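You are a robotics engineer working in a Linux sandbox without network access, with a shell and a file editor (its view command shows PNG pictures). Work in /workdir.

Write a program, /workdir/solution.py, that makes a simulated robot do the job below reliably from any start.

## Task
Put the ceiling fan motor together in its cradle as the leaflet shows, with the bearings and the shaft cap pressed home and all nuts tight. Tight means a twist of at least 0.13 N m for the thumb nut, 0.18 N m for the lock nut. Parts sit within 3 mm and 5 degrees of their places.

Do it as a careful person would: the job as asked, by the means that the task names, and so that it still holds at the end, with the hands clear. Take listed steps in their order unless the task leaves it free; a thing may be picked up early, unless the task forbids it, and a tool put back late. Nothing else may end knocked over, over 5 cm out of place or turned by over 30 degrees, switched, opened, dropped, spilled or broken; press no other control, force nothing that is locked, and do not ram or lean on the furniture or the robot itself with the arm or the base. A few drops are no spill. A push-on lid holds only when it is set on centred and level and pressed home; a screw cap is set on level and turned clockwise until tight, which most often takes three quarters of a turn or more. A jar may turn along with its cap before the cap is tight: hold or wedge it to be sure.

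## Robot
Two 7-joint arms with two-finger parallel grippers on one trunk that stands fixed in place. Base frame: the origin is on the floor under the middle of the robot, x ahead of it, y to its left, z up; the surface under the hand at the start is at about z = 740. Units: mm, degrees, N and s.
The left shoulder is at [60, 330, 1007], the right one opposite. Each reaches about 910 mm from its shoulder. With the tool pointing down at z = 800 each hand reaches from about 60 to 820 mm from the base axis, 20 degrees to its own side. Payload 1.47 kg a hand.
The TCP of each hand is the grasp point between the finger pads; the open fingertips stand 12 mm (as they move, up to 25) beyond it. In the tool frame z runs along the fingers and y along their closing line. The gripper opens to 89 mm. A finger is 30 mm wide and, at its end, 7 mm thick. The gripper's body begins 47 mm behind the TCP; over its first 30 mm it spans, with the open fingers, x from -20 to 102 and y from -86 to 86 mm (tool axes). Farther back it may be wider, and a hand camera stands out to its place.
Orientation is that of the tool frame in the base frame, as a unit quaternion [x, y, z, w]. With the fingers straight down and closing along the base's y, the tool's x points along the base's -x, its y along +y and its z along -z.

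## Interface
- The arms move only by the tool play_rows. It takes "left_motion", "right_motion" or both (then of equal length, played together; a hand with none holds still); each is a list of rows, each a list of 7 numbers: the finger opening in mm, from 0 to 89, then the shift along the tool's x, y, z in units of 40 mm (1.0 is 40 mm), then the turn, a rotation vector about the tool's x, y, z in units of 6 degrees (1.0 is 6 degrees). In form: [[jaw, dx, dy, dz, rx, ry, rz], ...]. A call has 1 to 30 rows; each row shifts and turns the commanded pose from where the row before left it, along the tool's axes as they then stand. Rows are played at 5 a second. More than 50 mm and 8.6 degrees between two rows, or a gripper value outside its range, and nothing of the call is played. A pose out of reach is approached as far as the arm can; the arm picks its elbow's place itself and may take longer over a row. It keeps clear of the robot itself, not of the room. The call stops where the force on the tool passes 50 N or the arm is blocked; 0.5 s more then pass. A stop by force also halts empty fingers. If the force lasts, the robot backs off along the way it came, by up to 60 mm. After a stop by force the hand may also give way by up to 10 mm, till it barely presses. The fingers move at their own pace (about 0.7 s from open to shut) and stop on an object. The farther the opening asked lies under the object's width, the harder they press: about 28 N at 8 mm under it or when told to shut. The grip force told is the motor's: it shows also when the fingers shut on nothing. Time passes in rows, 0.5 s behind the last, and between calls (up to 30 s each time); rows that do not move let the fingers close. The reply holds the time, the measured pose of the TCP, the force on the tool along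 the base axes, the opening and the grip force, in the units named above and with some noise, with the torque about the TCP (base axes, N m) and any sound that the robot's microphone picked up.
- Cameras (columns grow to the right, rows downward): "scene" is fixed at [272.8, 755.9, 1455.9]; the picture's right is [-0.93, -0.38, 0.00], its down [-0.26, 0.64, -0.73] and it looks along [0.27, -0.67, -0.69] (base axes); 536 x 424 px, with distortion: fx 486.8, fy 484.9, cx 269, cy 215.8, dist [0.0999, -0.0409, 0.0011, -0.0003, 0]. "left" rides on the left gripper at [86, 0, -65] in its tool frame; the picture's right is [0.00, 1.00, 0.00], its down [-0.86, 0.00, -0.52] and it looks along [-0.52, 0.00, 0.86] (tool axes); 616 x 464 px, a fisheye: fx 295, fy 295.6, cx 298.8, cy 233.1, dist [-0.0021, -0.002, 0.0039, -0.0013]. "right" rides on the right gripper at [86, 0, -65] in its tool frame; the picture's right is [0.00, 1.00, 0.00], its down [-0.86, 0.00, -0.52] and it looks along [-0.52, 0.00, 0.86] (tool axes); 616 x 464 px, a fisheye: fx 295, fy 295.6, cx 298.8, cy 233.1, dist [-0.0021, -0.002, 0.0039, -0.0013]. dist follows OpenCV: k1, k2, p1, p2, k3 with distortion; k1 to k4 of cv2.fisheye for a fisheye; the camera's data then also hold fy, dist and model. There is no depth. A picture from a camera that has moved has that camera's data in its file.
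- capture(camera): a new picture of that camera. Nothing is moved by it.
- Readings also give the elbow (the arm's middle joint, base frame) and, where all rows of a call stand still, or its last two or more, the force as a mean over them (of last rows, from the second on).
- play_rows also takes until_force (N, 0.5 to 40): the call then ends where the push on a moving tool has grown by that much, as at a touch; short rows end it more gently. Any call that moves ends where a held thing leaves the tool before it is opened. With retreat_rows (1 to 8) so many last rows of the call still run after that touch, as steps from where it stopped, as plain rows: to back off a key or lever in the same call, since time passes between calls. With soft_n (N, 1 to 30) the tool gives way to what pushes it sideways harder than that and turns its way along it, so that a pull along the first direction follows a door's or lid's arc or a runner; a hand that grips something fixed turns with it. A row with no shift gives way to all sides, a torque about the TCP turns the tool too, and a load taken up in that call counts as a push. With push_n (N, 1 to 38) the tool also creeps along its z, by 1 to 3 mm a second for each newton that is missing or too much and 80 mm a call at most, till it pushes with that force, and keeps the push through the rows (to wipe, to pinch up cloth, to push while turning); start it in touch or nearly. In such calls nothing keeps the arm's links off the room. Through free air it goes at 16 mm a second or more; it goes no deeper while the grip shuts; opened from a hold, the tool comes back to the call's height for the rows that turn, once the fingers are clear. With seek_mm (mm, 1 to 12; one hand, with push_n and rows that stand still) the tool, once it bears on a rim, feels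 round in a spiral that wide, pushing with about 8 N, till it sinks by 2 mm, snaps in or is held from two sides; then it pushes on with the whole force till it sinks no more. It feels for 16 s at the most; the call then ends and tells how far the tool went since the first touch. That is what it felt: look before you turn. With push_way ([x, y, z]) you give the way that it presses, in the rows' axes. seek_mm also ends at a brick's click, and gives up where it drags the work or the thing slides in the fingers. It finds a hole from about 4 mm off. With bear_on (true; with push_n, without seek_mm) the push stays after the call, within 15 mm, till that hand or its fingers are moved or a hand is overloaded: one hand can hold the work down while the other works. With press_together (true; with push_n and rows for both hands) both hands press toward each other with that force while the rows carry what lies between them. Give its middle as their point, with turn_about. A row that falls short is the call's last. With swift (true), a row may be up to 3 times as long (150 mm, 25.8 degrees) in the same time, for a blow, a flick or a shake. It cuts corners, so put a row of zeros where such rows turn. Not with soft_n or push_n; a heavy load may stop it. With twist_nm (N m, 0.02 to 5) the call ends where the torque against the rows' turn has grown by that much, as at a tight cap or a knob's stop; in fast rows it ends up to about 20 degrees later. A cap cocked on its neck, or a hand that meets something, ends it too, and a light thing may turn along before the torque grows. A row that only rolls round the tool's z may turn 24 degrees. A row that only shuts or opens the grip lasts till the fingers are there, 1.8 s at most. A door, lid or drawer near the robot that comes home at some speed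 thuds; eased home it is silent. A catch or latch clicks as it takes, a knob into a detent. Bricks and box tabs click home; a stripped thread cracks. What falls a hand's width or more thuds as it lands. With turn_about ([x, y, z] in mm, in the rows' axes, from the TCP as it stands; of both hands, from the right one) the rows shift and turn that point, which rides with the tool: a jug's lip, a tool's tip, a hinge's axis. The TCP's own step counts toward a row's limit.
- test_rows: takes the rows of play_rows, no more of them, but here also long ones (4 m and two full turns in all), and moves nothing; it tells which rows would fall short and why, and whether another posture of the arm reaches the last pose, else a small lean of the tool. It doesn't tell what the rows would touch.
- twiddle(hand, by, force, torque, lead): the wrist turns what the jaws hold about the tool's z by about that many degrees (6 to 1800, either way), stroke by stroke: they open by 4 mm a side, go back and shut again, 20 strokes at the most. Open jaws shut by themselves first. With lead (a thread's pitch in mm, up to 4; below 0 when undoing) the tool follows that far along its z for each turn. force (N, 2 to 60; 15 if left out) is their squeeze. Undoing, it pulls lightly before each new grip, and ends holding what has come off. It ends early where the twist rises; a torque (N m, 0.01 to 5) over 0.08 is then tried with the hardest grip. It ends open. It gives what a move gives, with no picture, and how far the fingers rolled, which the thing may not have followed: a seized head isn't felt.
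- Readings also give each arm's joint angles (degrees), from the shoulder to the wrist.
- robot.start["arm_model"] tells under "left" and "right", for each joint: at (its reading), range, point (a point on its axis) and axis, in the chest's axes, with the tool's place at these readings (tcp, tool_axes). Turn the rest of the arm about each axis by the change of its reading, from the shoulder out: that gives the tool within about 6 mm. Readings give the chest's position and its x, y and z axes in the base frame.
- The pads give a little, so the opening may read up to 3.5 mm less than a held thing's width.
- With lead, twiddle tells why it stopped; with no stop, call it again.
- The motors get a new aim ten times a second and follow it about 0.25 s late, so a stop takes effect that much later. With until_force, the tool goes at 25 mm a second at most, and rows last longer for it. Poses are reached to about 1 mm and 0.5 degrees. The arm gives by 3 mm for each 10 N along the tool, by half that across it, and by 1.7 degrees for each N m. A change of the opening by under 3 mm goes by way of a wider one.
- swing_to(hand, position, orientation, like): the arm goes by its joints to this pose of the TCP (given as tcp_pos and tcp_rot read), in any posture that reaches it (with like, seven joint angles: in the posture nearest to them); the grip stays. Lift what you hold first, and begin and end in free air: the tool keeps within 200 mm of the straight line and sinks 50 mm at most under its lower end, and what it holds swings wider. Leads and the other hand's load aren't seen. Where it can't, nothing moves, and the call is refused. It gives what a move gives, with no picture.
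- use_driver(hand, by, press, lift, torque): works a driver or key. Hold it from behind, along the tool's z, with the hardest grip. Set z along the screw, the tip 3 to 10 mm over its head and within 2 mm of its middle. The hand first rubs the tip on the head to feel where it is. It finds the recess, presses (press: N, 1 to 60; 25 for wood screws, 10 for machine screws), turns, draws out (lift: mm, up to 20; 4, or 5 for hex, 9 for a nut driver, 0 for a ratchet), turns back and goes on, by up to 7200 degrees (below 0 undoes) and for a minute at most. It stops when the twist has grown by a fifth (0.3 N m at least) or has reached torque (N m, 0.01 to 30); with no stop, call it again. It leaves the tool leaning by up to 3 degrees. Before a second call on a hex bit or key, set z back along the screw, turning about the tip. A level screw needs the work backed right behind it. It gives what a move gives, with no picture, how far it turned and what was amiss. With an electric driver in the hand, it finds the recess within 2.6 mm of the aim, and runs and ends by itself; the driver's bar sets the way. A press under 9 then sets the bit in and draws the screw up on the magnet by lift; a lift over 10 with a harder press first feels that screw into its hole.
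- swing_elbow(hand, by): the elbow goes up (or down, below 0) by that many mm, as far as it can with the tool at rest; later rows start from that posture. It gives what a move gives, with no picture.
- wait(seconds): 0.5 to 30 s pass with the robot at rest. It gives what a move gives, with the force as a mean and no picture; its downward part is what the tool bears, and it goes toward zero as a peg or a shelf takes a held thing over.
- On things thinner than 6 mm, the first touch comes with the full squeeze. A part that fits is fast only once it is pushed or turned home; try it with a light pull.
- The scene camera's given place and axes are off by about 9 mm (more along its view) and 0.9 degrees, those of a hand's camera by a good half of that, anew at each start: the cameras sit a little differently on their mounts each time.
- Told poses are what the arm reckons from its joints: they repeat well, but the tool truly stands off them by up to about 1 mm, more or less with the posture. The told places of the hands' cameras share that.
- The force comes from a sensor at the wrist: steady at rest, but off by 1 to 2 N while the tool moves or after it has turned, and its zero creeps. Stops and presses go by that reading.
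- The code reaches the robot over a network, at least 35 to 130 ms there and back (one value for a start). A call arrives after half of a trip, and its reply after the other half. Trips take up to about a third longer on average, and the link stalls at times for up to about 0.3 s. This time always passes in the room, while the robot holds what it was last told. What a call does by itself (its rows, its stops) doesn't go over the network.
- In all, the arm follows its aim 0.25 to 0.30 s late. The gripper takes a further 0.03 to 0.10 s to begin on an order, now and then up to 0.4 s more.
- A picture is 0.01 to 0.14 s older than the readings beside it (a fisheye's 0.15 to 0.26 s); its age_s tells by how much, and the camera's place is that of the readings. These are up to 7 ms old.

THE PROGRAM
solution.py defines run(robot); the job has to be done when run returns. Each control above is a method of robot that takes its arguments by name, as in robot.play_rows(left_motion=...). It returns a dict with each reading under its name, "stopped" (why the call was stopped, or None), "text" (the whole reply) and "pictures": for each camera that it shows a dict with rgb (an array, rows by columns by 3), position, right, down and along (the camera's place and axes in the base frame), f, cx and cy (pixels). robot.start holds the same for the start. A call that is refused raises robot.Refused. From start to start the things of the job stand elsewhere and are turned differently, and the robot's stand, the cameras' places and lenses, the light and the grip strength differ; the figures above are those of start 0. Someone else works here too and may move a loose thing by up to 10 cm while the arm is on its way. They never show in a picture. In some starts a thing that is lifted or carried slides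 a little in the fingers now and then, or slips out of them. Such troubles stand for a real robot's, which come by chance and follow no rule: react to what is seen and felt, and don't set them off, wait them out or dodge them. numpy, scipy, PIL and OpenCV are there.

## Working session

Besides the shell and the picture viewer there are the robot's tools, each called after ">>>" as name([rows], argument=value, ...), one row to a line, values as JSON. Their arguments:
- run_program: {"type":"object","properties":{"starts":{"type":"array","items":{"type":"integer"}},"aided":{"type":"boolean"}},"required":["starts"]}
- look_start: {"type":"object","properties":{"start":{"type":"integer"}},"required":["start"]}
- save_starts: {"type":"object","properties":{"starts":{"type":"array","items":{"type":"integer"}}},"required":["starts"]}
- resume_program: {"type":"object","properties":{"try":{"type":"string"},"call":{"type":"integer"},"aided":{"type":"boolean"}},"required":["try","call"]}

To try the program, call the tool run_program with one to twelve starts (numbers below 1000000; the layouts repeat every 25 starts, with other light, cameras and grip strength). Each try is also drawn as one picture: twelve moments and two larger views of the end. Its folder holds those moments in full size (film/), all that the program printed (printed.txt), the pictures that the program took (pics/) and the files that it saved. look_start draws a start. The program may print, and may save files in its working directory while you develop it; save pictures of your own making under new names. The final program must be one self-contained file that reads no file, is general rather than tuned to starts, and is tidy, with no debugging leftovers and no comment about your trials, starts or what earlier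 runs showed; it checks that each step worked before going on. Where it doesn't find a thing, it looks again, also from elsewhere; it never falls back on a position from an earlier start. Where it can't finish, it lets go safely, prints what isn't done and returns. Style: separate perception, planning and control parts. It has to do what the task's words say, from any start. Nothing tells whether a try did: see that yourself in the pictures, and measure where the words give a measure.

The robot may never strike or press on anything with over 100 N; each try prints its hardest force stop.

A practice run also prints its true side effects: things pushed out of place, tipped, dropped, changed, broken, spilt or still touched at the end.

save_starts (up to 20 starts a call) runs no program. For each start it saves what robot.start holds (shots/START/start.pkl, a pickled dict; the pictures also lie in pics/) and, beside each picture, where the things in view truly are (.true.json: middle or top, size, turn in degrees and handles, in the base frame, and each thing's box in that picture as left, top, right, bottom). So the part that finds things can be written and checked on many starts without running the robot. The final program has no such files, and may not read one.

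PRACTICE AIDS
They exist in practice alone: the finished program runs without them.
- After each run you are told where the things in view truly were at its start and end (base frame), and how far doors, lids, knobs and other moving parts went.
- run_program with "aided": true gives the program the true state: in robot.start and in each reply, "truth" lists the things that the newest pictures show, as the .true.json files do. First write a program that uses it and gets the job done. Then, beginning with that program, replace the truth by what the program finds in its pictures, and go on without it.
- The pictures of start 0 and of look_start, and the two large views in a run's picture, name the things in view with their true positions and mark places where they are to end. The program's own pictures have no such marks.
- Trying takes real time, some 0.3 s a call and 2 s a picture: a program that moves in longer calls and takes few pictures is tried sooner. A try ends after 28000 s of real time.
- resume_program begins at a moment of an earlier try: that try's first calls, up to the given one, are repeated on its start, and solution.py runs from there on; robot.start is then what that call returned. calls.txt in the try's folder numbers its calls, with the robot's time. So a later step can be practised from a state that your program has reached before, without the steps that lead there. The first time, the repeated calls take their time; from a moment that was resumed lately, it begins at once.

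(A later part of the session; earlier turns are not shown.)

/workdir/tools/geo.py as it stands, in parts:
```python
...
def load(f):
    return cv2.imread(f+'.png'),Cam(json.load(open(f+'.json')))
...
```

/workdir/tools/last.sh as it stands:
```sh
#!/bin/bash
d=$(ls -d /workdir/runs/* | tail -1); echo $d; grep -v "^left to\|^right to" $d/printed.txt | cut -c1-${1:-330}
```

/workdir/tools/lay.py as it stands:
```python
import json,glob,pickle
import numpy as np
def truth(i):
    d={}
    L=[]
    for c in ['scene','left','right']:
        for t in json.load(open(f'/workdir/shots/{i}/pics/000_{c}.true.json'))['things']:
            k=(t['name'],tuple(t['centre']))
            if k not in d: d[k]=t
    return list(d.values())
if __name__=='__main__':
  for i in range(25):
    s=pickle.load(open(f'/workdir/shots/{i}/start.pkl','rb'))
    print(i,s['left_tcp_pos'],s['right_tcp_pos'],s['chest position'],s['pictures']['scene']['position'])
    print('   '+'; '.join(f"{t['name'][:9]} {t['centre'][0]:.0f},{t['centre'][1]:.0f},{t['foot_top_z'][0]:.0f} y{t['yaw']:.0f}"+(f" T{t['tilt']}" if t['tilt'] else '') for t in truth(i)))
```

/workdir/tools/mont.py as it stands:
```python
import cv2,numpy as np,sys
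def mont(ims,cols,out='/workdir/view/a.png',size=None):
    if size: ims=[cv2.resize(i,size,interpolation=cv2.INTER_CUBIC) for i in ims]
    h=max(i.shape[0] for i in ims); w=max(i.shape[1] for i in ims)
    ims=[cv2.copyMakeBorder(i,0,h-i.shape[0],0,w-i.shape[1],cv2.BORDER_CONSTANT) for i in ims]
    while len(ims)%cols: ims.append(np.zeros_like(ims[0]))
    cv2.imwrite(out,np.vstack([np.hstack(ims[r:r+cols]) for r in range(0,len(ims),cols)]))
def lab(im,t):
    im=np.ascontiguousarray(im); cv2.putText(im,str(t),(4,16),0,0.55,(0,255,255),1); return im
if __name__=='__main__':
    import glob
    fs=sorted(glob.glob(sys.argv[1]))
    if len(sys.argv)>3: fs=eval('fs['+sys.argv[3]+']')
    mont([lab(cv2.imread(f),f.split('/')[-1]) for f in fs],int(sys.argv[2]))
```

```bash
cd /workdir; cat src/30_plan.py; cat tools/off.py; cat last.sh
```

```text
# ======================================================================================
# Planning: reach, room, grasps and routes
# ======================================================================================

APPROACH_PLAY = 16
RELEASE_PLAY = 9
YAWS = np.arange(0, 360, 15.0)


class Kinematics:
    """An arm's joints, solved with the elbow in the upright plane through the shoulder."""
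    FREE = [0, 1, 3, 4, 5, 6]

    def __init__(self, model, chest):
        self.zero, self.limits = np.array(model["at"]), np.array(model["range"])
        self.points = transform(chest, model["point"])
        self.axes = unit(np.array(model["axis"]) @ chest[:3, :3].T)
        axes = Rotation.from_matrix(np.array(model["tool_axes"]).T).as_matrix()
        self.tool, self.shoulder = chest @ frame(model["tcp"], axes), self.points[0]
        self.length = np.linalg.norm(np.diff(self.points[[0, 3, 4]], axis=0), axis=1).sum()

    def forward(self, joints):
        """The tool's pose, and each joint's point and axis."""
        pose, points, axes = np.eye(4), [], []
        for point, axis, angle in zip(self.points, self.axes, joints - self.zero):
            points.append(pose[:3, :3] @ point + pose[:3, 3])
            axes.append(pose[:3, :3] @ axis)
            pose = pose @ turned(np.eye(4), axis * angle, point)
        return pose @ self.tool, np.array(points), np.array(axes)

    def easy_yaw(self, place):
        """The hand's yaw at a place that leaves the last joint in the middle of its range."""
        return bearing(place - self.shoulder) + 180

    def roll(self, pose):
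        return wrap(hand_yaw(pose) - self.easy_yaw(place_of(pose)))

    def solve(self, pose):
        """Joint angles for a tool pose and the mm of reach left over, or None."""
        goal = place_of(pose)
        if np.linalg.norm(goal - 247 * pose[:3, 2] - self.shoulder) > self.length + 80:
            return None
        joints = np.array([bearing(goal - self.shoulder) * self.axes[0, 2], 20, 0, 90, 0, 70,
                           -self.roll(pose) * self.axes[6] @ self.tool[:3, 2]])
        for _ in range(25):
            tool, points, axes = self.forward(joints)
            error = np.r_[(goal - place_of(tool)) / 300, cv2.Rodrigues(pose[:3, :3] @ tool[:3, :3].T)[0].ravel()]
            if np.linalg.norm(error) < 2e-3:
                within = (joints > self.limits[:, 0] + 8).all() and (joints < self.limits[:, 1] - 8).all()
                return (joints, self.length - np.linalg.norm(points[4] - self.shoulder)) if within else None
            jacobian = np.c_[np.cross(axes, place_of(tool) - points) / 300, axes][self.FREE].T
            step = jacobian.T @ np.linalg.solve(jacobian @ jacobian.T + 1e-4 * np.eye(6), error)
            joints[self.FREE] += np.degrees(np.clip(step, -0.4, 0.4))
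        return None

    def strain(self, pose):
        """A cost for a stretched arm or a far rolled wrist; infinite out of reach."""
        solution = self.solve(pose)
        if solution is None or solution[1] < 7:
            return np.inf
        return max(0, 35 - solution[1]) ** 2 / 400 + (solution[0][6] / 150) ** 4


class Room:
    """What the hands have to keep clear of: the relief and the parts."""
    CROWDING = ((20, 0.0), (14, 0.3), (9, 0.8), (5, 2.0), (2.5, 5.0), (0.5, 12.0))

    def __init__(self, relief, parts):
        self.relief, self.parts = relief, parts

    def columns(self, without):
        """Upright tubes (x, y, bore, radius, top) that enclose the parts."""
        found = []
        for part in self.parts:
            if part not in without:
                for x, y, bore, radius, top in (solid.column() for solid in part.kind.shape.solids):
                    x, y, top = transform(part.pose, (x, y, top))
                    found.append((x, y, bore, radius, top))
        return found

    def lift(self, points, beside, above, without=()):
        """How far clouds of points must rise to keep the margins beside and above everything."""
        tops = self.relief.tops(points, beside)
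        low, high = points.reshape(-1, 3).min(0), points.reshape(-1, 3).max(0)
        for x, y, bore, radius, top in self.columns(without):
            reach = radius + beside
            if top + above > low[2] and low[0] - reach < x < high[0] + reach and low[1] - reach < y < high[1] + reach:
                distance = np.hypot(points[..., 0] - x, points[..., 1] - y)
                tops = np.maximum(tops, np.where((distance < reach) & (distance >= bore - beside), top, -1e3))
        return np.maximum((tops + above - points[..., 2]).max(-1), 0)

    def crowding(self, tool, opening, without=()):
        """A cost for how near the hand comes to anything; infinite if it would touch."""
        points = transform(tool, hand_points(round(opening), 7))
        return next((cost for margin, cost in self.CROWDING if self.lift(points, margin, 1.5, without) == 0), np.inf)


def grip_on(hold, yaw, lean):
    """The tool's pose in the frame of the part it holds. A leaning hand takes it with its lower corner."""
    turn = pointing_down(yaw, lean)
    behind = 10 - 0.15 * lean if lean else 15
    corner = behind * heading(yaw) + max(hold.contact - behind * np.tan(np.radians(lean)), hold.lowest) * Z
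    return frame(corner - turn @ (-15, 0, fingertip(hold.width)) + hold.aside * turn[:, 1], turn)


def burden(opening, part=None, grip=None):
    """Points on the hand and on what it holds, in the tool frame."""
    points = [hand_points(round(opening), 14)]
    if part:
        points += [transform(grip, solid.surface(12)) for solid in part.kind.shape.solids]
    return np.vstack(points)


@dataclass
class Transfer:
    """A way to move a part: the hand, its pose in the part's frame, and the turn of the part at its goal."""
    side: str
    hand: np.ndarray
    turn: float
    cost: float


class Planner:
    def __init__(self, kinematics, room):
        self.kinematics, self.room = kinematics, room

    def cost(self, side, tool, opening, rise, without=()):
        """The cost of a hand standing at a pose that it comes down to from higher up."""
        arm = self.kinematics[side]
        if tool[1, 3] * np.sign(arm.shoulder[1]) < -210:
            return np.inf
        strain = arm.strain(raised(tool, rise))
        return strain + (self.room.crowding(tool, opening, without) if strain < np.inf else 0)

    def transfers(self, part, goal, stop):
        """The ways to take a part to a goal pose with one hand, the best first. It is let go at the height stop."""
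        kind, ways = part.kind, []
        hold, release = kind.hold, raised(goal, stop - goal[2, 3] + 2)
        hover = float(self.room.lift(transform(release, burden(0, part, np.eye(4))[len(burden(0)):]), 10, 22, [part]))
        turns = np.arange(0, 360, kind.period) if kind.period else YAWS
        for side in self.kinematics:
            for lean in hold.leans:
                hands = [grip_on(hold, yaw, lean) for yaw in hold.yaws or YAWS]
                if kind.hold.aside:
                    hands += [shifted(hand, -2 * hold.aside * hand[:3, 1]) for hand in hands]
                endings = {}
                for index, hand in enumerate(hands):
                    start = self.cost(side, part.pose @ hand, hold.width + APPROACH_PLAY, 70, [part])
                    for turn in turns if start < np.inf else ():
                        key = (index >= len(YAWS), round(hand_yaw(hand) + turn) % 360)
                        tool = release @ upright(0, 0, 0, turn) @ hand
                        if key not in endings:
                            endings[key] = self.cost(side, tool, hold.width + RELEASE_PLAY, hover, [part])
                        rolled = abs(self.kinematics[side].roll(tool) - self.kinematics[side].roll(part.pose @ hand))
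                        cost = start + endings[key] + rolled / 200 + lean / (6 if hold.aside else 20)
                        if cost < np.inf:
                            ways.append(Transfer(side, hand, turn, cost))
        return sorted(ways, key=lambda way: way.cost)

    def route(self, side, start, goal, points, floor, without=()):
        """Poses from above the start to above the goal, as low as floor and the room allow; None if there is none."""
        middle = (place_of(start) + place_of(goal)) / 2
        across = np.cross(unit((place_of(goal) - place_of(start)) * (1, 1, 0)), Z)
        vias = [middle + offset * across for offset in (0, 70, -70, 150, -150, 240, -240)]
        vias.append((middle + self.kinematics[side].shoulder * 0.4) / 1.4)
        routes = [self.heights(self.sweep_path(side, start, via, goal), points, floor, without) for via in vias]
        for poses in sorted(routes, key=route_cost):
            if all(self.kinematics[side].solve(pose) for pose in poses[::2] + poses[-1:]):
                return poses
        return None

    def sweep_path(self, side, start, via, goal):
        """A level curve through a point, along which the wrist rolls within its range."""
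        arm, a, b = self.kinematics[side], place_of(start), place_of(goal)
        yaws = [hand_yaw(start), hand_yaw(goal)]
        slants = [rotation(-Z * yaw) @ pose[:3, :3] for yaw, pose in zip(yaws, (start, goal))]
        yaws = [arm.easy_yaw(place_of(pose)) + arm.roll(pose) for pose in (start, goal)]
        slant = rotation_vector(slants[1] @ slants[0].T)
        count = int(max((span(a, via) + span(via, b)) / 15, abs(yaws[1] - yaws[0]) / 7, np.linalg.norm(slant) / 5)) + 2
        return [frame(a + t * (b - a) + 4 * t * (1 - t) * (via - (a + b) / 2) * (1, 1, 0),
                      rotation(Z * (yaws[0] + t * (yaws[1] - yaws[0]))) @ rotation(t * slant) @ slants[0])
                for t in np.linspace(0, 1, count)]

    def heights(self, poses, points, floor, without):
        clouds = np.array([transform(pose, points) for pose in poses])
        places = np.array([place_of(pose) for pose in poses])
        run = np.r_[0, np.cumsum(np.linalg.norm(np.diff(places[:, :2], axis=0), axis=1) + 2)]
        sunk = np.maximum(clouds[..., 2].min(1) - TABLE - 20, 0)
        clouds[..., 2] -= sunk[:, None]
        least = places[:, 2] - sunk + self.room.lift(clouds, 16, 14, without)
        level = places[:, 2] - clouds[..., 2].min(1) - sunk + floor
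        least = np.maximum(least, np.minimum(level, np.minimum(places[0, 2] + 20 + run, places[-1, 2] + run[-1] - run)))
        least[[0, -1]] = np.maximum(least, places[:, 2])[[0, -1]]
        least = (least - 1.2 * np.maximum(abs(run[:, None] - run) - 20, 0)).max(1)
        return [raised(pose, z - pose[2, 3]) for pose, z in zip(poses, least)]


def route_cost(poses):
    places = np.array([place_of(pose) for pose in poses])
    steps = np.linalg.norm(np.diff(places, axis=0), axis=1)
    return steps.sum() + (steps * (places[1:, 2] - TABLE)).sum() / 150
"""offline helpers: loads the src files into this namespace"""
import glob,json,os,sys,time,pickle
sys.path.insert(0,'/workdir/tools')
for f in sorted(glob.glob('/workdir/src/[0-9]*.py')): exec(compile(open(f).read(),f,'exec'))
from mont import mont,lab
import lay
np.set_printoptions(suppress=True,linewidth=200,precision=2)
CAM=frame((86,0,-65),np.array([[0,1,0],[-.8563,0,-.5165],[-.5165,0,.8563]]).T)
def pic(f):
    p=json.load(open(f+'.json')); p['rgb']=cv2.imread(f+'.png')[...,::-1]; return p
def view(f,mount=None,opening=89):
    p=pic(f); told=frame(p['position'],np.array([p['right'],p['down'],p['along']]).T)
    v=View(p,np.eye(4) if mount is None else mount,Body(hand_shape(opening),told@inverse(CAM))); v.f=f; return v
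def files(run,side='*'):
    return [f[:-4] for f in sorted(glob.glob(f'/workdir/runs/{run}/pics/*_{side}.png')) if 'scene' not in f and '/000_' not in f]
def overlay(v,bodies,others=(),size=400,gamma=0.75,pad=0.6,col=(0,255,0)):
    P=np.vstack([v.project(v.edges(b,[o for o in [*others,*bodies] if o is not b])[0]) for b in bodies]); im=cv2.imread(v.f+'.png')
    if len(P)==0: return cv2.resize(im,(size,size))
    m=(P.min(0)+P.max(0))/2; h=(P.max(0)-P.min(0)).max()*pad+6; s=size/2/h
    T=np.array([[s,0,size/2-s*m[0]],[0,s,size/2-s*m[1]]]); im=cv2.warpAffine(im,T,(size,size),flags=cv2.INTER_CUBIC)
    im=np.clip(255*(im/255.)**gamma,0,255).astype(np.uint8)
    for q in P: cv2.circle(im,tuple(np.int32((T@np.r_[q,1])*16)),14,col,-1,cv2.LINE_AA,4)
    return im
SH={'rotor ring':RING_SHAPE,'wound fan stator':STATOR_SHAPE,'top cover':COVER_SHAPE,'capacitor carrier':CARRIER_SHAPE,'round capacitor':CAPACITOR_SHAPE,'terminal block':TERMINAL_SHAPE,'canopy':CANOPY_SHAPE,'thumb nut':THUMB_SHAPE,'red bearing':RED_SHAPE,'blue bearing':BLUE_SHAPE,'lock nut':LOCK_SHAPE,'shaft cap':CAP_SHAPE,'bottom cover':BASE_SHAPE}
def true_body(t):
    c=np.array(t['centre']); y=t['yaw']; n=t['name']
    if n in('bottom cover','top cover'): y=y+90; c=c-9.5*heading(y)
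    if n=='capacitor carrier': y=y+180
    return Body(SH[n],upright(c[0],c[1],t['foot_top_z'][0],y))
def truth(n):
    T={(t['name'],tuple(t['centre'])):t for t in lay.truth(n%25)}
    for f in glob.glob('/workdir/runs/023_start*/truth.json'):
        if int(f.split('start')[1].split('/')[0])%25==n%25: T.update({(t['name'],tuple(t['centre'])):t for t in json.load(open(f))})
    return [t for t in T.values() if t['name'] in SH]
KN={'rotor ring':RING,'wound fan stator':STATOR,'top cover':COVER,'capacitor carrier':CARRIER,'round capacitor':CAPACITOR,'terminal block':TERMINAL,'canopy':CANOPY,'thumb nut':THUMB,'red bearing':RED,'blue bearing':BLUE,'lock nut':LOCK,'shaft cap':CAP,'bottom cover':BASE}
import lib0
CHEST=frame((0,0,1007))
KIN={s:Kinematics(lib0.MODEL[s],CHEST) for s in('left','right')}cat: last.sh: No such file or directory
```

```bash
cd /workdir; cat tools/lib0.py | cut -c1-260; cat tools/last.sh tools/lay.py tools/mont.py; ls runs; ls runs/023_start112 runs/023_start112/pics | head -60; cat /tmp/t7.py; cat /tmp/t11.py
```

```text
import numpy as np, cv2
from scipy.spatial.transform import Rotation as Rot
def down(yaw=0.,tilt=0.):
    return Rot.from_euler('z',yaw,degrees=True)*Rot.from_euler('y',180-tilt,degrees=True)
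class Arm:
    def __init__(s,robot,side):
        s.r=robot; s.side=side; s.take(robot.start); s.p=s.mp.copy(); s.R=s.mR; s.jaw=min(89,s.opening)
    def take(s,r):
        s.last=r
        s.mp=np.array(r[s.side+'_tcp_pos']); s.mR=Rot.from_quat(r[s.side+'_tcp_rot']); s.opening=r[s.side+'_opening']; s.F=np.array(r[s.side+'_force'])
    def rows(s,p,R,jaw,step=40,turn=8):
        p=np.array(p,float); dr=(s.R.inv()*R).as_rotvec()
        n=max(1,int(np.ceil(max(np.linalg.norm(p-s.p)/step,np.degrees(np.linalg.norm(dr))/turn))))
        out=[]
        for i in range(n):
            Ri=s.R*Rot.from_rotvec(dr*i/n)
            out.append([jaw,*(Ri.inv().apply((p-s.p)/n)/40),*(np.degrees(dr)/n/6)])
        return [[float(v) for v in r] for r in out]
    def play(s,rows,**k):
        r=s.r.play_rows(**{s.side+'_motion':rows},**k); s.take(r); return r
    def sync(s):
        s.p=s.mp.copy(); s.R=s.mR
    def move(s,p,R=None,jaw=None,step=40,turn=8,**k):
        R=s.R if R is None else R; s.jaw=s.jaw if jaw is None else jaw
        rows=s.rows(p,R,s.jaw,step,turn)
        for i in range(0,len(rows),30):
            r=s.play(rows[i:i+30],**k)
            if r['stopped']: break
        s.p=np.array(p,float); s.R=R
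        print(s.side,'to',np.round(p,1),'err',np.round(s.mp-s.p,1),'rot',np.round(np.degrees((s.mR*R.inv()).as_rotvec()),1),'F',s.F,'open',s.opening,r['stopped'] or '')
        if r['stopped'] or np.linalg.norm(s.mp-s.p)>4 or (s.mR*R.inv()).magnitude()>0.03:
            s.say('   SHORT'); s.sync()
        return r
    def fine(s,p,R=None,n=3,tol=0.25):
        R=s.R if R is None else R; p=np.array(p,float)
        s.move(p,R)
        for i in range(n):
            e=p-s.mp
            if np.linalg.norm(e)<tol: break
            rows=s.rows(s.p+e*0.8,s.R,s.jaw); s.play(rows); s.p=s.p+e*0.8
        print('   fine',np.round(s.mp-p,2))
    def grip(s,jaw):
        s.jaw=jaw; r=s.play([[jaw,0,0,0,0,0,0]]*2); s.say('grip %s'%jaw); return r
    def say(s,t):
        r=s.last; tx=r['text'].split('\n'); k=[i for i,l in enumerate(tx) if l.startswith('chest axes')]
        print(t,'| p',s.mp,'F',s.F,'M',r[s.side+'_moment'],'open',s.opening,r[s.side+'_finger_force'],'|',' / '.join(l for l in tx if not l.startswith(('time','left_','right_','chest','truth')))[:400])
    def touch(s,d,f=4,step=1.5):
        d=np.array(d,float); s.play(s.rows(s.p+d,s.R,s.jaw,step=max(step,np.linalg.norm(d)/29.5)),until_force=f); s.say('touch')
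        if s.last['stopped']: s.sync()
        else: s.p=s.p+d
    def push(s,f,n=8,**k):
        s.play([[s.jaw,0,0,0,0,0,0]]*n,push_n=f,push_way=[float(v) for v in s.R.inv().apply([0,0,-1])],**k); s.say('push %s %s'%(f,k)); s.sync(); s.loaded=True
    def up(s,h,**k): s.move(s.p+[0,0,h],**k)
    def relax(s):
        for i in range(8):
            if s.F[2]<3: break
            s.play(s.rows(s.p+[0,0,s.F[2]*0.3],s.R,s.jaw))
        s.sync(); s.say('relaxed %d'%i)
    def pic(s): return s.r.capture(camera=s.side)
def tip(w): return 25.1-56+np.sqrt(56**2-((w-17)/2)**2)
def truth(robot,*names):
    T={}
    for c in ('scene','left','right'):
        for t in robot.capture(camera=c).get('truth',[]): T[t['name'],tuple(t['centre'])]=t
    for t in T.values():
        if t['name'] in names: print('TRUE',t['name'],t['centre'],t['yaw'],t['tilt'],t['foot_top_z'])
    return list(T.values())
def find(robot,A,name,near=None):
    T=[t for t in A.pic()['truth'] if t['name']==name]
    if near is not None: T.sort(key=lambda t:np.hypot(*(np.array(t['centre'][:2])-near[:2])))
    print('FOUND',T[0]['name'],T[0]['centre'],T[0]['yaw'],T[0]['tilt'],T[0]['foot_top_z'])
    return T[0]
def corner(xy,z,R,w,d=3):
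    """TCP pose so that the low finger corner is at height z, d short of the axis xy"""
    x=R.apply([1,0,0]); h=np.array([x[0],x[1],0]); h/=np.linalg.norm(h)
    return np.array([xy[0],xy[1],z])-d*h-R.apply([-15,0,tip(w)])
def wait(robot,A,t=0.5,s='wait'):
    A.take(robot.wait(seconds=t)); A.say(s)
def swivel(A,C,angs,**k):
    rows=[]; p,R=A.p,A.R; c=np.array([*C,0.])
    for a in angs:
        Q=Rot.from_euler('z',a,degrees=True); p2=c+Q.apply(p-c); R2=Q*R
        rows.append([float(v) for v in [A.jaw,*(R.inv().apply(p2-p)/40),*((R.inv()*R2).as_rotvec(degrees=True)/6)]]); p,R=p2,R2
    A.play(rows,**k); A.say('swivel'); A.sync()
def way(A): return [float(v) for v in A.R.inv().apply([0,0,-1])]
def hand_yaw(A):
    x=A.mR.apply([-1,0,0]); return np.degrees(np.arctan2(x[1],x[0]))

class Kin:
    def __init__(s,model,chest):
        s.at=np.radians(model['at']); s.pt=np.array(model['point'])+chest; s.ax=np.array(model['axis']); s.ax/=np.linalg.norm(s.ax,axis=1)[:,None]
        s.tcp=np.array(model['tcp'])+chest; s.R0=Rot.from_matrix(np.array(model['tool_axes']).T).as_matrix(); s.lim=np.radians(model['range'])
    def fk(s,q):
        R=np.eye(3); t=np.zeros(3); P=[];A=[]
        for i in range(7):
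            P.append(R@s.pt[i]+t); A.append(R@s.ax[i])
            Q=cv2.Rodrigues(s.ax[i]*(q[i]-s.at[i]))[0]; t=t+R@(s.pt[i]-Q@s.pt[i]); R=R@Q
        p=R@s.tcp+t; A=np.array(A)
        return p,R@s.R0,np.vstack([np.cross(A,p-np.array(P)).T/300,A.T])
    def ik(s,p,R):
        az=np.arctan2(p[1]-s.pt[0][1],p[0]-s.pt[0][0]); x=R.apply([1,0,0]); roll=(np.arctan2(x[1],x[0])-az+np.pi)%(2*np.pi)-np.pi
        q=np.array([az*s.ax[0][2],0.3,0,1.6,0,1.3,roll*s.ax[6][2]*np.sign(-s.R0[2,2])]); free=[0,1,3,4,5,6]
        for i in range(60):
            a,B,J=s.fk(q); e=np.r_[(p-a)/300,cv2.Rodrigues(R.as_matrix()@B.T)[0].ravel()]
            if np.linalg.norm(e)<1e-3: return np.degrees(q)
            J=J[:,free]; q[free]+=np.clip(J.T@np.linalg.solve(J@J.T+1e-3*np.eye(6),e),-0.4,0.4)
        return None
import pickle,os
def kin(side):
    return Kin(MODEL[side],np.array([0,0,1007.]))
def swing(robot,A,p,R):
    q=kin(A.side).ik(np.array(p,float),R)
    A.take(robot.swing_to(hand=A.side,position=[float(v) for v in p],orientation=[float(v) for v in R.as_quat()],like=[float(v) for v in q])); A.sync(); print('swung',np.round(q),A.last[A.side+'_joint angles'],A.last['time'])
def tw(robot,L,S,name,**k):
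    L.take(robot.twiddle(hand=L.side,**k)); L.say('tw %s'%k); L.sync(); L.jaw=L.opening; print(L.last['time'],hand_yaw(L)); find(robot,L,name,S)
MODEL={'left': {'at': [39.06, -17.65, -15.17, 121.89, -4.67, 75.31, -154.14], 'range': [[-175.0, 175.0], [-116.0, 118.0], [-175.0, 175.0], [-3.0, 181.0], [-175.0, 175.0], [-95.0, 178.0], [-175.0, 175.0]], 'point': [[60.0, 330.0, 0.0], [60.0, 330.0, 0.0], [-9.0
def yaws(R,*names):
    print('    ',[(t['name'],t['centre'],t['yaw'],t['tilt'],t['foot_top_z']) for t in R.pic()['truth'] if t['name'] in names])
def holder(C,b,lean,sg,r=45,z=826):
    o=np.array([np.cos(np.radians(b)),np.sin(np.radians(b)),0]); l=np.radians(lean)
    zt=-o*np.sin(l)+[0,0,-np.cos(l)]; xt=sg*np.cross([0,0,1],o); yt=np.cross(zt,xt); low=-yt*np.sign(yt[2])
    return np.array([C[0],C[1],z])+r*o-tip(0)*zt-7*low,Rot.from_matrix(np.array([xt,yt,zt]).T)
#!/bin/bash
d=$(ls -d /workdir/runs/* | tail -1); echo $d; grep -v "^left to\|^right to" $d/printed.txt | cut -c1-${1:-330}
import json,glob,pickle
import numpy as np
def truth(i):
    d={}
    L=[]
    for c in ['scene','left','right']:
        for t in json.load(open(f'/workdir/shots/{i}/pics/000_{c}.true.json'))['things']:
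            k=(t['name'],tuple(t['centre']))
            if k not in d: d[k]=t
    return list(d.values())
if __name__=='__main__':
  for i in range(25):
    s=pickle.load(open(f'/workdir/shots/{i}/start.pkl','rb'))
    print(i,s['left_tcp_pos'],s['right_tcp_pos'],s['chest position'],s['pictures']['scene']['position'])
    print('   '+'; '.join(f"{t['name'][:9]} {t['centre'][0]:.0f},{t['centre'][1]:.0f},{t['foot_top_z'][0]:.0f} y{t['yaw']:.0f}"+(f" T{t['tilt']}" if t['tilt'] else '') for t in truth(i)))
import cv2,numpy as np,sys
def mont(ims,cols,out='/workdir/view/a.png',size=None):
    if size: ims=[cv2.resize(i,size,interpolation=cv2.INTER_CUBIC) for i in ims]
    h=max(i.shape[0] for i in ims); w=max(i.shape[1] for i in ims)
    ims=[cv2.copyMakeBorder(i,0,h-i.shape[0],0,w-i.shape[1],cv2.BORDER_CONSTANT) for i in ims]
    while len(ims)%cols: ims.append(np.zeros_like(ims[0]))
    cv2.imwrite(out,np.vstack([np.hstack(ims[r:r+cols]) for r in range(0,len(ims),cols)]))
def lab(im,t):
    im=np.ascontiguousarray(im); cv2.putText(im,str(t),(4,16),0,0.55,(0,255,255),1); return im
if __name__=='__main__':
    import glob
    fs=sorted(glob.glob(sys.argv[1]))
    if len(sys.argv)>3: fs=eval('fs['+sys.argv[3]+']')
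    mont([lab(cv2.imread(f),f.split('/')[-1]) for f in fs],int(sys.argv[2]))
003_start6
004_start0
005_start0
006_start0
007_start0
008_start0
009_start0
010_start0
011_start0
012_start0
013_start0
014_start0
015_start0
016_start0
017_start0
018_start0
019_start0
020_start0
021_start0
022_start100
022_start101
022_start102
022_start103
022_start104
022_start105
022_start106
022_start107
022_start108
022_start109
022_start110
022_start111
023_start112
023_start113
023_start114
023_start115
023_start116
023_start117
023_start118
023_start119
runs/023_start112:
calls.txt
film
film.png
log.txt
pics
printed.txt
solution.py
truth.json

runs/023_start112/pics:
000_left.json
000_left.png
000_right.json
000_right.png
000_scene.json
000_scene.png
005_left.json
005_left.png
008_left.json
008_left.png
012_left.json
012_left.png
015_left.json
015_left.png
019_left.json
019_left.png
023_left.json
023_left.png
026_left.json
026_left.png
030_left.json
030_left.png
035_right.json
035_right.png
038_right.json
038_right.png
042_right.json
042_right.png
045_right.json
045_right.png
049_right.json
049_right.png
052_right.json
052_right.png
056_right.json
056_right.png
059_right.json
059_right.png
import sys; sys.path.insert(0,'/workdir/tools')
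from off import *
for n in map(int,sys.argv[1:]):
    T=truth(n); t0=time.time(); VV={s:[view(f,m) for f in files(f'023_start{n}',s)] for s,m in(('left',np.eye(4)),('right',np.eye(4)))}
    base=find_parts(VV['left'][:4],[BASE],least=0.18)[0]
    for V in VV.values(): B=calibrate(V[4:],[base.body],True)
    V=VV['left']+VV['right']; F=find_parts(V,[RED,RING,BLUE,COVER,CARRIER,CANOPY],[base])
    for W in VV.values(): calibrate(W,B+[p.body for p in F],False)
    maps=ColourMaps(V,WORKSPACE); s='%d %d found; '%(n,len(F))
    for k in LOOSE_KINDS:
        tb=[true_body(t) for t in T if KN[t['name']] is k]; c=candidates(k,maps); s+=k.name[:7]+':'
        for p in c[:k.count+1]:
            d=min([(span(p.place,place_of(b.pose))+abs(p.place[2]-b.pose[2,3]),wrap(yaw_of(p.pose)-yaw_of(b.pose),k.period or 1)) for b in tb] or [(99,0)])
            s+=' %.2f%s'%(p.merit,('*'+('%.0f'%d[1] if k.period else '')) if d[0]<4 else '(%d,%d)'%tuple(p.place[:2]) if p.merit>0.3 and k is not STATOR else '')
        s+='; '
    print(s,'%.1f'%(time.time()-t0),flush=True)
import sys; sys.path.insert(0,'/workdir/tools')
from off import *
OUT=pickle.load(open('/workdir/view/cal.pkl','rb'))
print(KIN['left'].length,KIN['left'].solve(frame((420,370,1030),pointing_down(180,31))),lib0.kin('left').ik(np.array([420,370,1030.]),lib0.down(180,-31)),KIN['right'].solve(frame((420,-370,1030),pointing_down(130,31))),lib0.kin('right').ik(np.array([420,-370,1030.]),lib0.down(130,-31)))
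class Flat(Relief):
    def __init__(s,cy,parts):
        c=table_cells(s.REGION,s.PITCH); x,y=c[...,0],c[...,1]; h=np.zeros(x.shape); far=[p.place[1] for p in parts if p.place[0]+p.kind.radius>790]
        best=min(np.arange(-150,151,10),key=lambda d:abs(d)+1000*sum(abs(f-cy-d)<255 for f in far))
        h[(x>795)&((abs(y-cy-best)<212)|(y<cy-435)|(y>cy+450))]=1; h=h*np.minimum(300,20+2.4*(x-795)); h[x>990]=(20+2.4*(x-990))[x>990]+h[x>990]
        h[(abs(x-667)<88)&(abs(y-cy+485)<52)]=50; h[(abs(x-502)<50)&(abs(y-cy+630)<70)]=130
        s.heights=h; s.widened={}
for n in map(int,sys.argv[1:]):
    T=truth(n); P=[Part(KN[t['name']],true_body(t).pose) for t in T]
    if len(P)<15: print(n,'incomplete'); continue
    base=[p for p in P if p.kind is BASE][0]
    if 12<=n<20:
        V=[view(f,OUT[n+100,s][0]) for s in('left','right') for f in files(f'023_start{n+100}',s)]; R=Relief(V,P); del V
    else: R=Flat(base.place[1],P)
    room=Room(R,P); pl=Planner(KIN,room); placed={BASE:base}; done=[]; s='%d: '%n; t0=time.time()
    for seat in SEATS:
        part=[p for p in P if p.kind is seat.kind and p not in done][0]; ref=placed[seat.on].pose
        goal=ref@upright(*seat.at,seat.height-ref[2,3],CARRIER_YAW-yaw_of(ref) if seat.kind is CARRIER else 0)
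        W=pl.transfers(part,goal,seat.stop)
        if W:
            w=W[0]; g=goal@upright(0,0,0,w.turn); r=pl.route(w.side,part.pose@w.hand,raised(g@w.hand,0),burden(part.kind.hold.width,part,inverse(w.hand)),TABLE+20,[part])
            s+='%s %s%d %.1f%s; '%(part.kind.name[:5],w.side[0],round(180-tilt_of(w.hand)),w.cost,'' if r else ' NOROUTE')
        else: s+=part.kind.name[:5].upper()+' NONE(%d,%d); '%tuple(part.place[:2])
        part.pose=raised(goal,-5 if seat.kind is THUMB else -9 if seat.kind is LOCK else 0); placed[seat.kind]=part; done.append(part)
    print(s,'%.0fs'%(time.time()-t0),flush=True)
```

```bash
cd /workdir; sed -n '/^def run/,$p' solution.py | cut -c1-240; ls /tmp/*.py; python3 -c "
import pickle
d=pickle.load(open('shots/0/start.pkl','rb'))
print(d.keys())
for k,v in d.items():
    if k not in('pictures','arm_model','text','truth'): print(k,v)
print({k:v for k,v in d['pictures']['left'].items() if k!='rgb'})
print(d['arm_model'].keys())
"
```

```text
def run(robot):
    global MODEL
    sys.stdout=open('log.txt','w')
    MODEL=robot.start['arm_model']; t0=time.ctime()
    L=Arm(robot,'left'); R=Arm(robot,'right'); T={}; meta={}
    for t in robot.start['truth']: T[t['name'],tuple(t['centre'])]=t
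    def shot(A):
        A.play([[A.jaw,0,0,0,0,0,0]])
        for t in A.pic()['truth']: T[t['name'],tuple(t['centre'])]=t
    swing(robot,L,[420,370,1030],down(180,-31)); swing(robot,R,[420,-370,1030],down(180,-31))
    for A,s in ((L,1),(R,-1)):
        shot(A)
        for x,y in ((690,370),(690,120),(420,120)):
            A.move([x,y*s,1030]); shot(A)
        C=np.array(([t for t in T.values() if t['name']=='bottom cover']+[{'centre':[600,45]}])[0]['centre'][:2])-[9.5,0]
        az=np.degrees(np.arctan2(C[1]-330*s,C[0]-60))+180
        for dy,lean,h in ((0,-31,940),(-90,-20,940),(0,0,940),(90,-20,940)):
            Q=down(az+dy,lean); cam=Q.apply([86,0,-65]); d=Q.apply([-.52,0,.86]); p=np.array([*C,777])-d*(h+cam[2]-777)/-d[2]-cam
            A.move(p,Q); shot(A)
        A.move(A.p+[-60,60*s,40],down(az,-10)); A.move([350,400*s,1030],down(180,-31))
    json.dump(list(T.values()),open('truth.json','w')); print(t0,time.ctime(),R.last['time']); sys.stdout.flush()
/tmp/crops.py
/tmp/t1.py
/tmp/t10.py
/tmp/t11.py
/tmp/t2.py
/tmp/t3.py
/tmp/t4.py
/tmp/t5.py
/tmp/t6.py
/tmp/t7.py
/tmp/t8.py
/tmp/t9.py
dict_keys(['stopped', 'text', 'time', 'left_tcp_pos', 'left_tcp_rot', 'left_force', 'left_moment', 'left_opening', 'left_finger_force', 'left_joint angles', 'left_elbow', 'right_tcp_pos', 'right_tcp_rot', 'right_force', 'right_moment', 'right_opening', 'right_finger_force', 'right_joint angles', 'right_elbow', 'chest position', 'chest axes', 'pictures', 'arm_model'])
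stopped None
time 0.0
left_tcp_pos [423.9, 186.4, 1041.9]
left_tcp_rot [-0.001, 1.0, 0.0, -0.001]
left_force [0.0, 0.0, 0.0]
left_moment [0.0, 0.0, 0.0]
left_opening 88.8
left_finger_force 0.1
left_joint angles [39.1, -17.6, -15.2, 121.9, -4.7, 75.3, -154.1]
left_elbow [36.9, 366.2, 1302.1]
right_tcp_pos [430.0, -170.4, 1031.8]
right_tcp_rot [0.0, 1.0, 0.0, 0.0]
right_force [0.0, 0.0, 0.0]
right_moment [0.0, 0.0, 0.0]
right_opening 88.8
right_finger_force 0.0
right_joint angles [82.4, -24.6, -49.7, 120.8, -19.0, 76.5, -139.9]
right_elbow [88.0, -426.1, 1288.1]
chest position [0.0, -0.0, 1006.9]
chest axes [[1.0, -0.0002, 0.0], [0.0002, 1.0, 0.0], [0.0, 0.0, 1.0]]
{'position': array([ 337.8,  185. , 1107. ]), 'right': array([-1.0e-04,  1.0e+00, -1.2e-03]), 'down': array([8.564e-01, 8.000e-04, 5.163e-01]), 'along': array([ 0.5163, -0.001 , -0.8564]), 'f': 295.0, 'cx': 298.8, 'cy': 233.1, 'fy': 295.6, 'dist': array([-0.0021, -0.002 ,  0.0039, -0.0013]), 'model': 'fisheye', 'age_s': 0.197}
dict_keys(['left', 'right'])
```

View /workdir/start0/pics/000_scene.png

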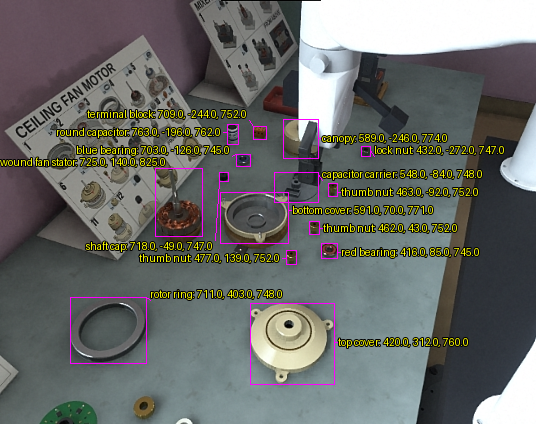

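```bash
cd /workdir; for r in 008 009 010 011 012 013 014; do echo "=== $r"; sed -n '/^def run/,$p' runs/${r}_start0/solution.py | cut -c1-220; done
```

```text
=== 008
def run(robot):
    L=Arm(robot,'left'); Rr=Arm(robot,'right')
    C=np.array([581.8,70.])
    L.move(L.p,down(30))
    c=np.array(find(robot,L,'rotor ring')['centre']); y=L.R.apply([0,1,0])
    p=c+y*53.5; L.move([*p[:2],800],jaw=30); L.fine([*p[:2],749.5+tip(13)]); L.grip(0); L.up(60)
    L.move([560,300,840]); p=C+y[:2]*53.5
    L.move([*p,840]); L.fine([*p,779+9.5+tip(13)]); L.pic()
    L.touch([0,0,-20],5); L.push(5); wait(robot,L); L.relax(); L.grip(25); L.up(50); truth(robot,'rotor ring','bottom cover','red bearing')
    L.move([600,200,960],down(160,-20),40)
    c=find(robot,L,'wound fan stator')['centre']
    p=np.array([*c[:2],885.])-L.R.apply([0,0,10]); L.move(p+[0,0,50]); L.fine(p); L.grip(0); L.up(50); wait(robot,L); truth(robot,'wound fan stator')
    p=np.array([*C,887.])-L.R.apply([0,0,10]); L.move(p+[0,0,50]); L.fine(p+[0,0,25]); truth(robot,'wound fan stator')
    L.touch([0,0,-35],6); L.push(10,seek_mm=4); wait(robot,L); L.relax(); L.grip(30); L.up(50); truth(robot,'wound fan stator','red bearing')
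    L.move([450,300,1000],down(120))
    R=down(-160,-38); Rr.move([550,-200,900],R,50)
    c=find(robot,Rr,'blue bearing')['centre']; p=corner(c,742,R,35)
    Rr.move(p+[0,0,40]); c=find(robot,Rr,'blue bearing')['centre']; p=corner(c,742,R,35); Rr.fine(p); Rr.grip(0); Rr.up(30); truth(robot,'blue bearing')
    Rr.move([600,-100,950]); p=corner(C,915,R,35); Rr.move(p+[0,0,10]); Rr.fine(p); truth(robot,'blue bearing','wound fan stator')
    Rr.touch([0,0,-60],3); Rr.pic(); Rr.touch([0,0,-70],3); Rr.pic(); truth(robot,'blue bearing','wound fan stator')
=== 009
def run(robot):
    L=Arm(robot,'left'); Rr=Arm(robot,'right')
    C=np.array([582,70.])
    L.move(L.p,down(30))
    c=np.array(find(robot,L,'rotor ring')['centre']); y=L.R.apply([0,1,0])
    p=c+y*53.5; L.move([*p[:2],800],jaw=30); L.fine([*p[:2],744+tip(13)]); L.grip(0); L.up(20,step=5); L.up(45); wait(robot,L); find(robot,L,'rotor ring')
    L.move([560,300,840]); p=C+y[:2]*53.5
    L.move([*p,840]); L.fine([*p,779+4+tip(13)]); find(robot,L,'rotor ring')
    L.touch([0,0,-20],5); L.push(5); find(robot,L,'rotor ring'); L.relax(); L.grip(22); L.up(50); truth(robot,'rotor ring','bottom cover','red bearing')
    L.move([600,200,960],down(160,-20),40)
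    c=find(robot,L,'wound fan stator')['centre']
    p=np.array([*c[:2],885.])-L.R.apply([0,0,10]); L.move(p+[0,0,50]); L.fine(p); L.grip(0); L.up(50); wait(robot,L)
    p=np.array([*C,887.])-L.R.apply([0,0,10]); L.move(p+[0,0,60]); L.fine(p+[0,0,35]); c=find(robot,L,'wound fan stator')['centre']; L.fine(L.mp+[*(C-c[:2]),0])
    L.touch([0,0,-40],6); L.push(10,seek_mm=4); wait(robot,L); L.relax(); L.grip(30); L.up(50); truth(robot,'wound fan stator','red bearing')
    L.move([450,300,1000],down(120))
    R=down(-160,-38); Rr.move([550,-200,900],R,50)
    c=find(robot,Rr,'blue bearing')['centre']; p=corner(c,742,R,35)
    Rr.move(p+[0,0,40]); c=find(robot,Rr,'blue bearing')['centre']; p=corner(c,742,R,35); Rr.fine(p); Rr.grip(0); Rr.up(30)
    Rr.move([600,-100,950]); p=corner(C-[1,0],915,R,35); Rr.move(p+[0,0,10]); Rr.fine(p); find(robot,Rr,'blue bearing')
    Rr.touch([0,0,-60],3); Rr.touch([0,0,-70],3); Rr.push(8); Rr.relax(); Rr.grip(45); Rr.up(130);  truth(robot,'blue bearing','wound fan stator')
    Rr.move([450,-300,1000])
    t=find(robot,L,'top cover'); a=np.radians(t['yaw']); c=np.array(t['centre'][:2])-9.5*np.array([-np.sin(a),np.cos(a)])
    yaw=160; R=down(yaw,-38); p=corner(c,767.5,R,42); L.move(p+[0,0,100],R,60); L.fine(p); L.grip(0); L.up(30); wait(robot,L); find(robot,L,'top cover')
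    d=(-90-t['yaw']+60)%120-60; R=down(yaw+d,-38); print(d)
    L.move([450,250,990]); p=corner(C,940,R,42); L.move(p+[0,0,5],R); L.fine(p); find(robot,L,'top cover')
    L.touch([0,0,-60],3); L.pic(); L.touch([0,0,-80],3); find(robot,L,'top cover')
=== 010
def run(robot):
    L=Arm(robot,'left'); Rr=Arm(robot,'right')
    C=np.array([582.7,70.])
    L.move([600,200,960],down(160,-20),40)
    c=find(robot,L,'wound fan stator')['centre']
    p=np.array([*c[:2],878.])-L.R.apply([0,0,10]); L.move(p+[0,0,50]); L.fine(p); L.grip(0); L.up(50,step=15); wait(robot,L)
    p=np.array([*C,880.])-L.R.apply([0,0,10]); L.move(p+[0,0,50],step=15); L.fine(p+[0,0,35]); c=find(robot,L,'wound fan stator')['centre']; assert L.opening>5; L.fine(L.mp+[*(C-c[:2]),0])
    L.touch([0,0,-40],6); L.push(10,seek_mm=4); wait(robot,L); L.relax(); L.grip(30); L.up(50); truth(robot,'wound fan stator','red bearing')
    L.move([450,300,1000],down(120))
    R=down(-160,-38); Rr.move([550,-200,900],R,50)
    c=find(robot,Rr,'blue bearing')['centre']; p=corner(c,742,R,35)
    Rr.move(p+[0,0,40]); c=find(robot,Rr,'blue bearing')['centre']; p=corner(c,742,R,35); Rr.fine(p); Rr.grip(0); Rr.up(30)
    Rr.move([600,-100,950]); p=corner(C-[1,0],915,R,35); Rr.move(p+[0,0,10]); Rr.fine(p); find(robot,Rr,'blue bearing'); assert Rr.opening>5
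    Rr.touch([0,0,-60],3); Rr.touch([0,0,-70],3); Rr.push(8); Rr.relax(); Rr.grip(45); Rr.up(130);  truth(robot,'blue bearing','wound fan stator')
    Rr.move([450,-300,1000])
    t=find(robot,L,'top cover'); a=np.radians(t['yaw']); c=np.array(t['centre'][:2])-9.5*np.array([-np.sin(a),np.cos(a)])
    yaw=160; R=down(yaw,-38); p=corner(c,767.5,R,42); L.move(p+[0,0,100],R,60); L.fine(p); L.grip(0); L.up(30); wait(robot,L); find(robot,L,'top cover')
    d=(-90-t['yaw']+60)%120-60; R=down(yaw+d-1.5,-38); print(d)
    L.move([450,250,990]); p=corner(C+[0,-0.5],940,R,42); L.move(p+[0,0,5],R); L.fine(p); find(robot,L,'top cover');  assert L.opening>5
    L.touch([0,0,-60],3); L.pic(); L.touch([0,0,-80],5); find(robot,L,'top cover')
    L.push(8); find(robot,L,'top cover')
=== 011
def run(robot):
    L=Arm(robot,'left'); Rr=Arm(robot,'right'); L.jaw=0
    C=np.array([582.7,70.])
    L.pic()
    for i in range(5):
        swivel(L,C,[0.15]*4+[0,0],push_n=5,push_way=way(L)); t=find(robot,L,'top cover')
        if t['foot_top_z'][0]<790: break
    L.push(8,n=12); find(robot,L,'top cover'); L.push(14); L.relax(); L.grip(52); L.up(130); truth(robot,'top cover','bottom cover')
    L.move([450,150,980],down(120),40); c=find(robot,L,'thumb nut',[477,139])['centre']
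    L.move([*c[:2],830]); c=find(robot,L,'thumb nut',[477,139])['centre']; L.fine([*c[:2],753+tip(19)]); L.grip(0); L.up(70); L.pic()
    S=C+75*np.array([np.cos(np.radians(120)),np.sin(np.radians(120))])
    L.move([450,200,850],down(300-360+360-0)) if 0 else None
    L.move([500,200,850],down(210)); L.move([*S,850]); L.fine([*S,800+13+tip(19)]); find(robot,L,'thumb nut',S)
    L.touch([0,0,-20],3); find(robot,L,'thumb nut',S); L.push(8,seek_mm=3); find(robot,L,'thumb nut',S)
=== 012
def run(robot):
    L=Arm(robot,'left'); Rr=Arm(robot,'right')
    Rr.move([400,-400,1050])
    L.move([450,200,900],down(150),40); c=find(robot,L,'thumb nut',[477,139])['centre']
    L.fine([*c[:2],757+tip(19)],n=0); L.grip(0)
    for by in (30,1000):
        L.take(robot.twiddle(hand='left',by=by)); L.say('tw'); print(L.last['time'],hand_yaw(L)); find(robot,L,'thumb nut',[477,139])
=== 013
def run(robot):
    L=Arm(robot,'left'); Rr=Arm(robot,'right'); L.jaw=0
    C=np.array([582.7,70.]); S=np.array([545,135])
    L.move(L.p,down(310)); L.say('turned')
    tw(robot,L,S,'thumb nut',by=300,lead=0.8,torque=0.16)
    L.move(L.p,down(310));
    tw(robot,L,S,'thumb nut',by=1800,lead=0.8,torque=0.16)
    L.move(L.p,down(310));
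    tw(robot,L,S,'thumb nut',by=1800,lead=0.8,torque=0.16)
    L.move(L.p,down(310));
    L.grip(0); L.play([[0,0,0,0,0,0,0.25]]*20,twist_nm=0.15); L.say('twist'); L.sync(); print(hand_yaw(L)); wait(robot,L); find(robot,L,'thumb nut',S)
    L.grip(30); L.up(40); truth(robot,'top cover','bottom cover')
=== 014
def run(robot):
    L=Arm(robot,'left'); Rr=Arm(robot,'right'); L.jaw=0
    C=np.array([582.7,70.]); S=np.array([545,135])
    L.move(L.p,down(320)); L.say('turned')
    for i in range(20):
        r=L.play([[0,0,0,0,0,0,0]]+[[0,0,0,0.8*20/360/40,0,0,20/6]]*8,twist_nm=0.08); L.say('stroke %d yaw %.1f t %.1f'%(i,hand_yaw(L),r['time']))
        if r['stopped']: break
        L.play([[27,0,0,0,0,0,0]]+[[27,0,0,0,0,0,-20/6]]*8)
    wait(robot,L); find(robot,L,'thumb nut',S)
    for i in range(6):
        L.play([[0,0,0,0,0,0,3/6]]*3+[[0,0,0,0,0,0,0]]*3); L.say('more %.1f'%hand_yaw(L)); t=find(robot,L,'thumb nut',S)
```

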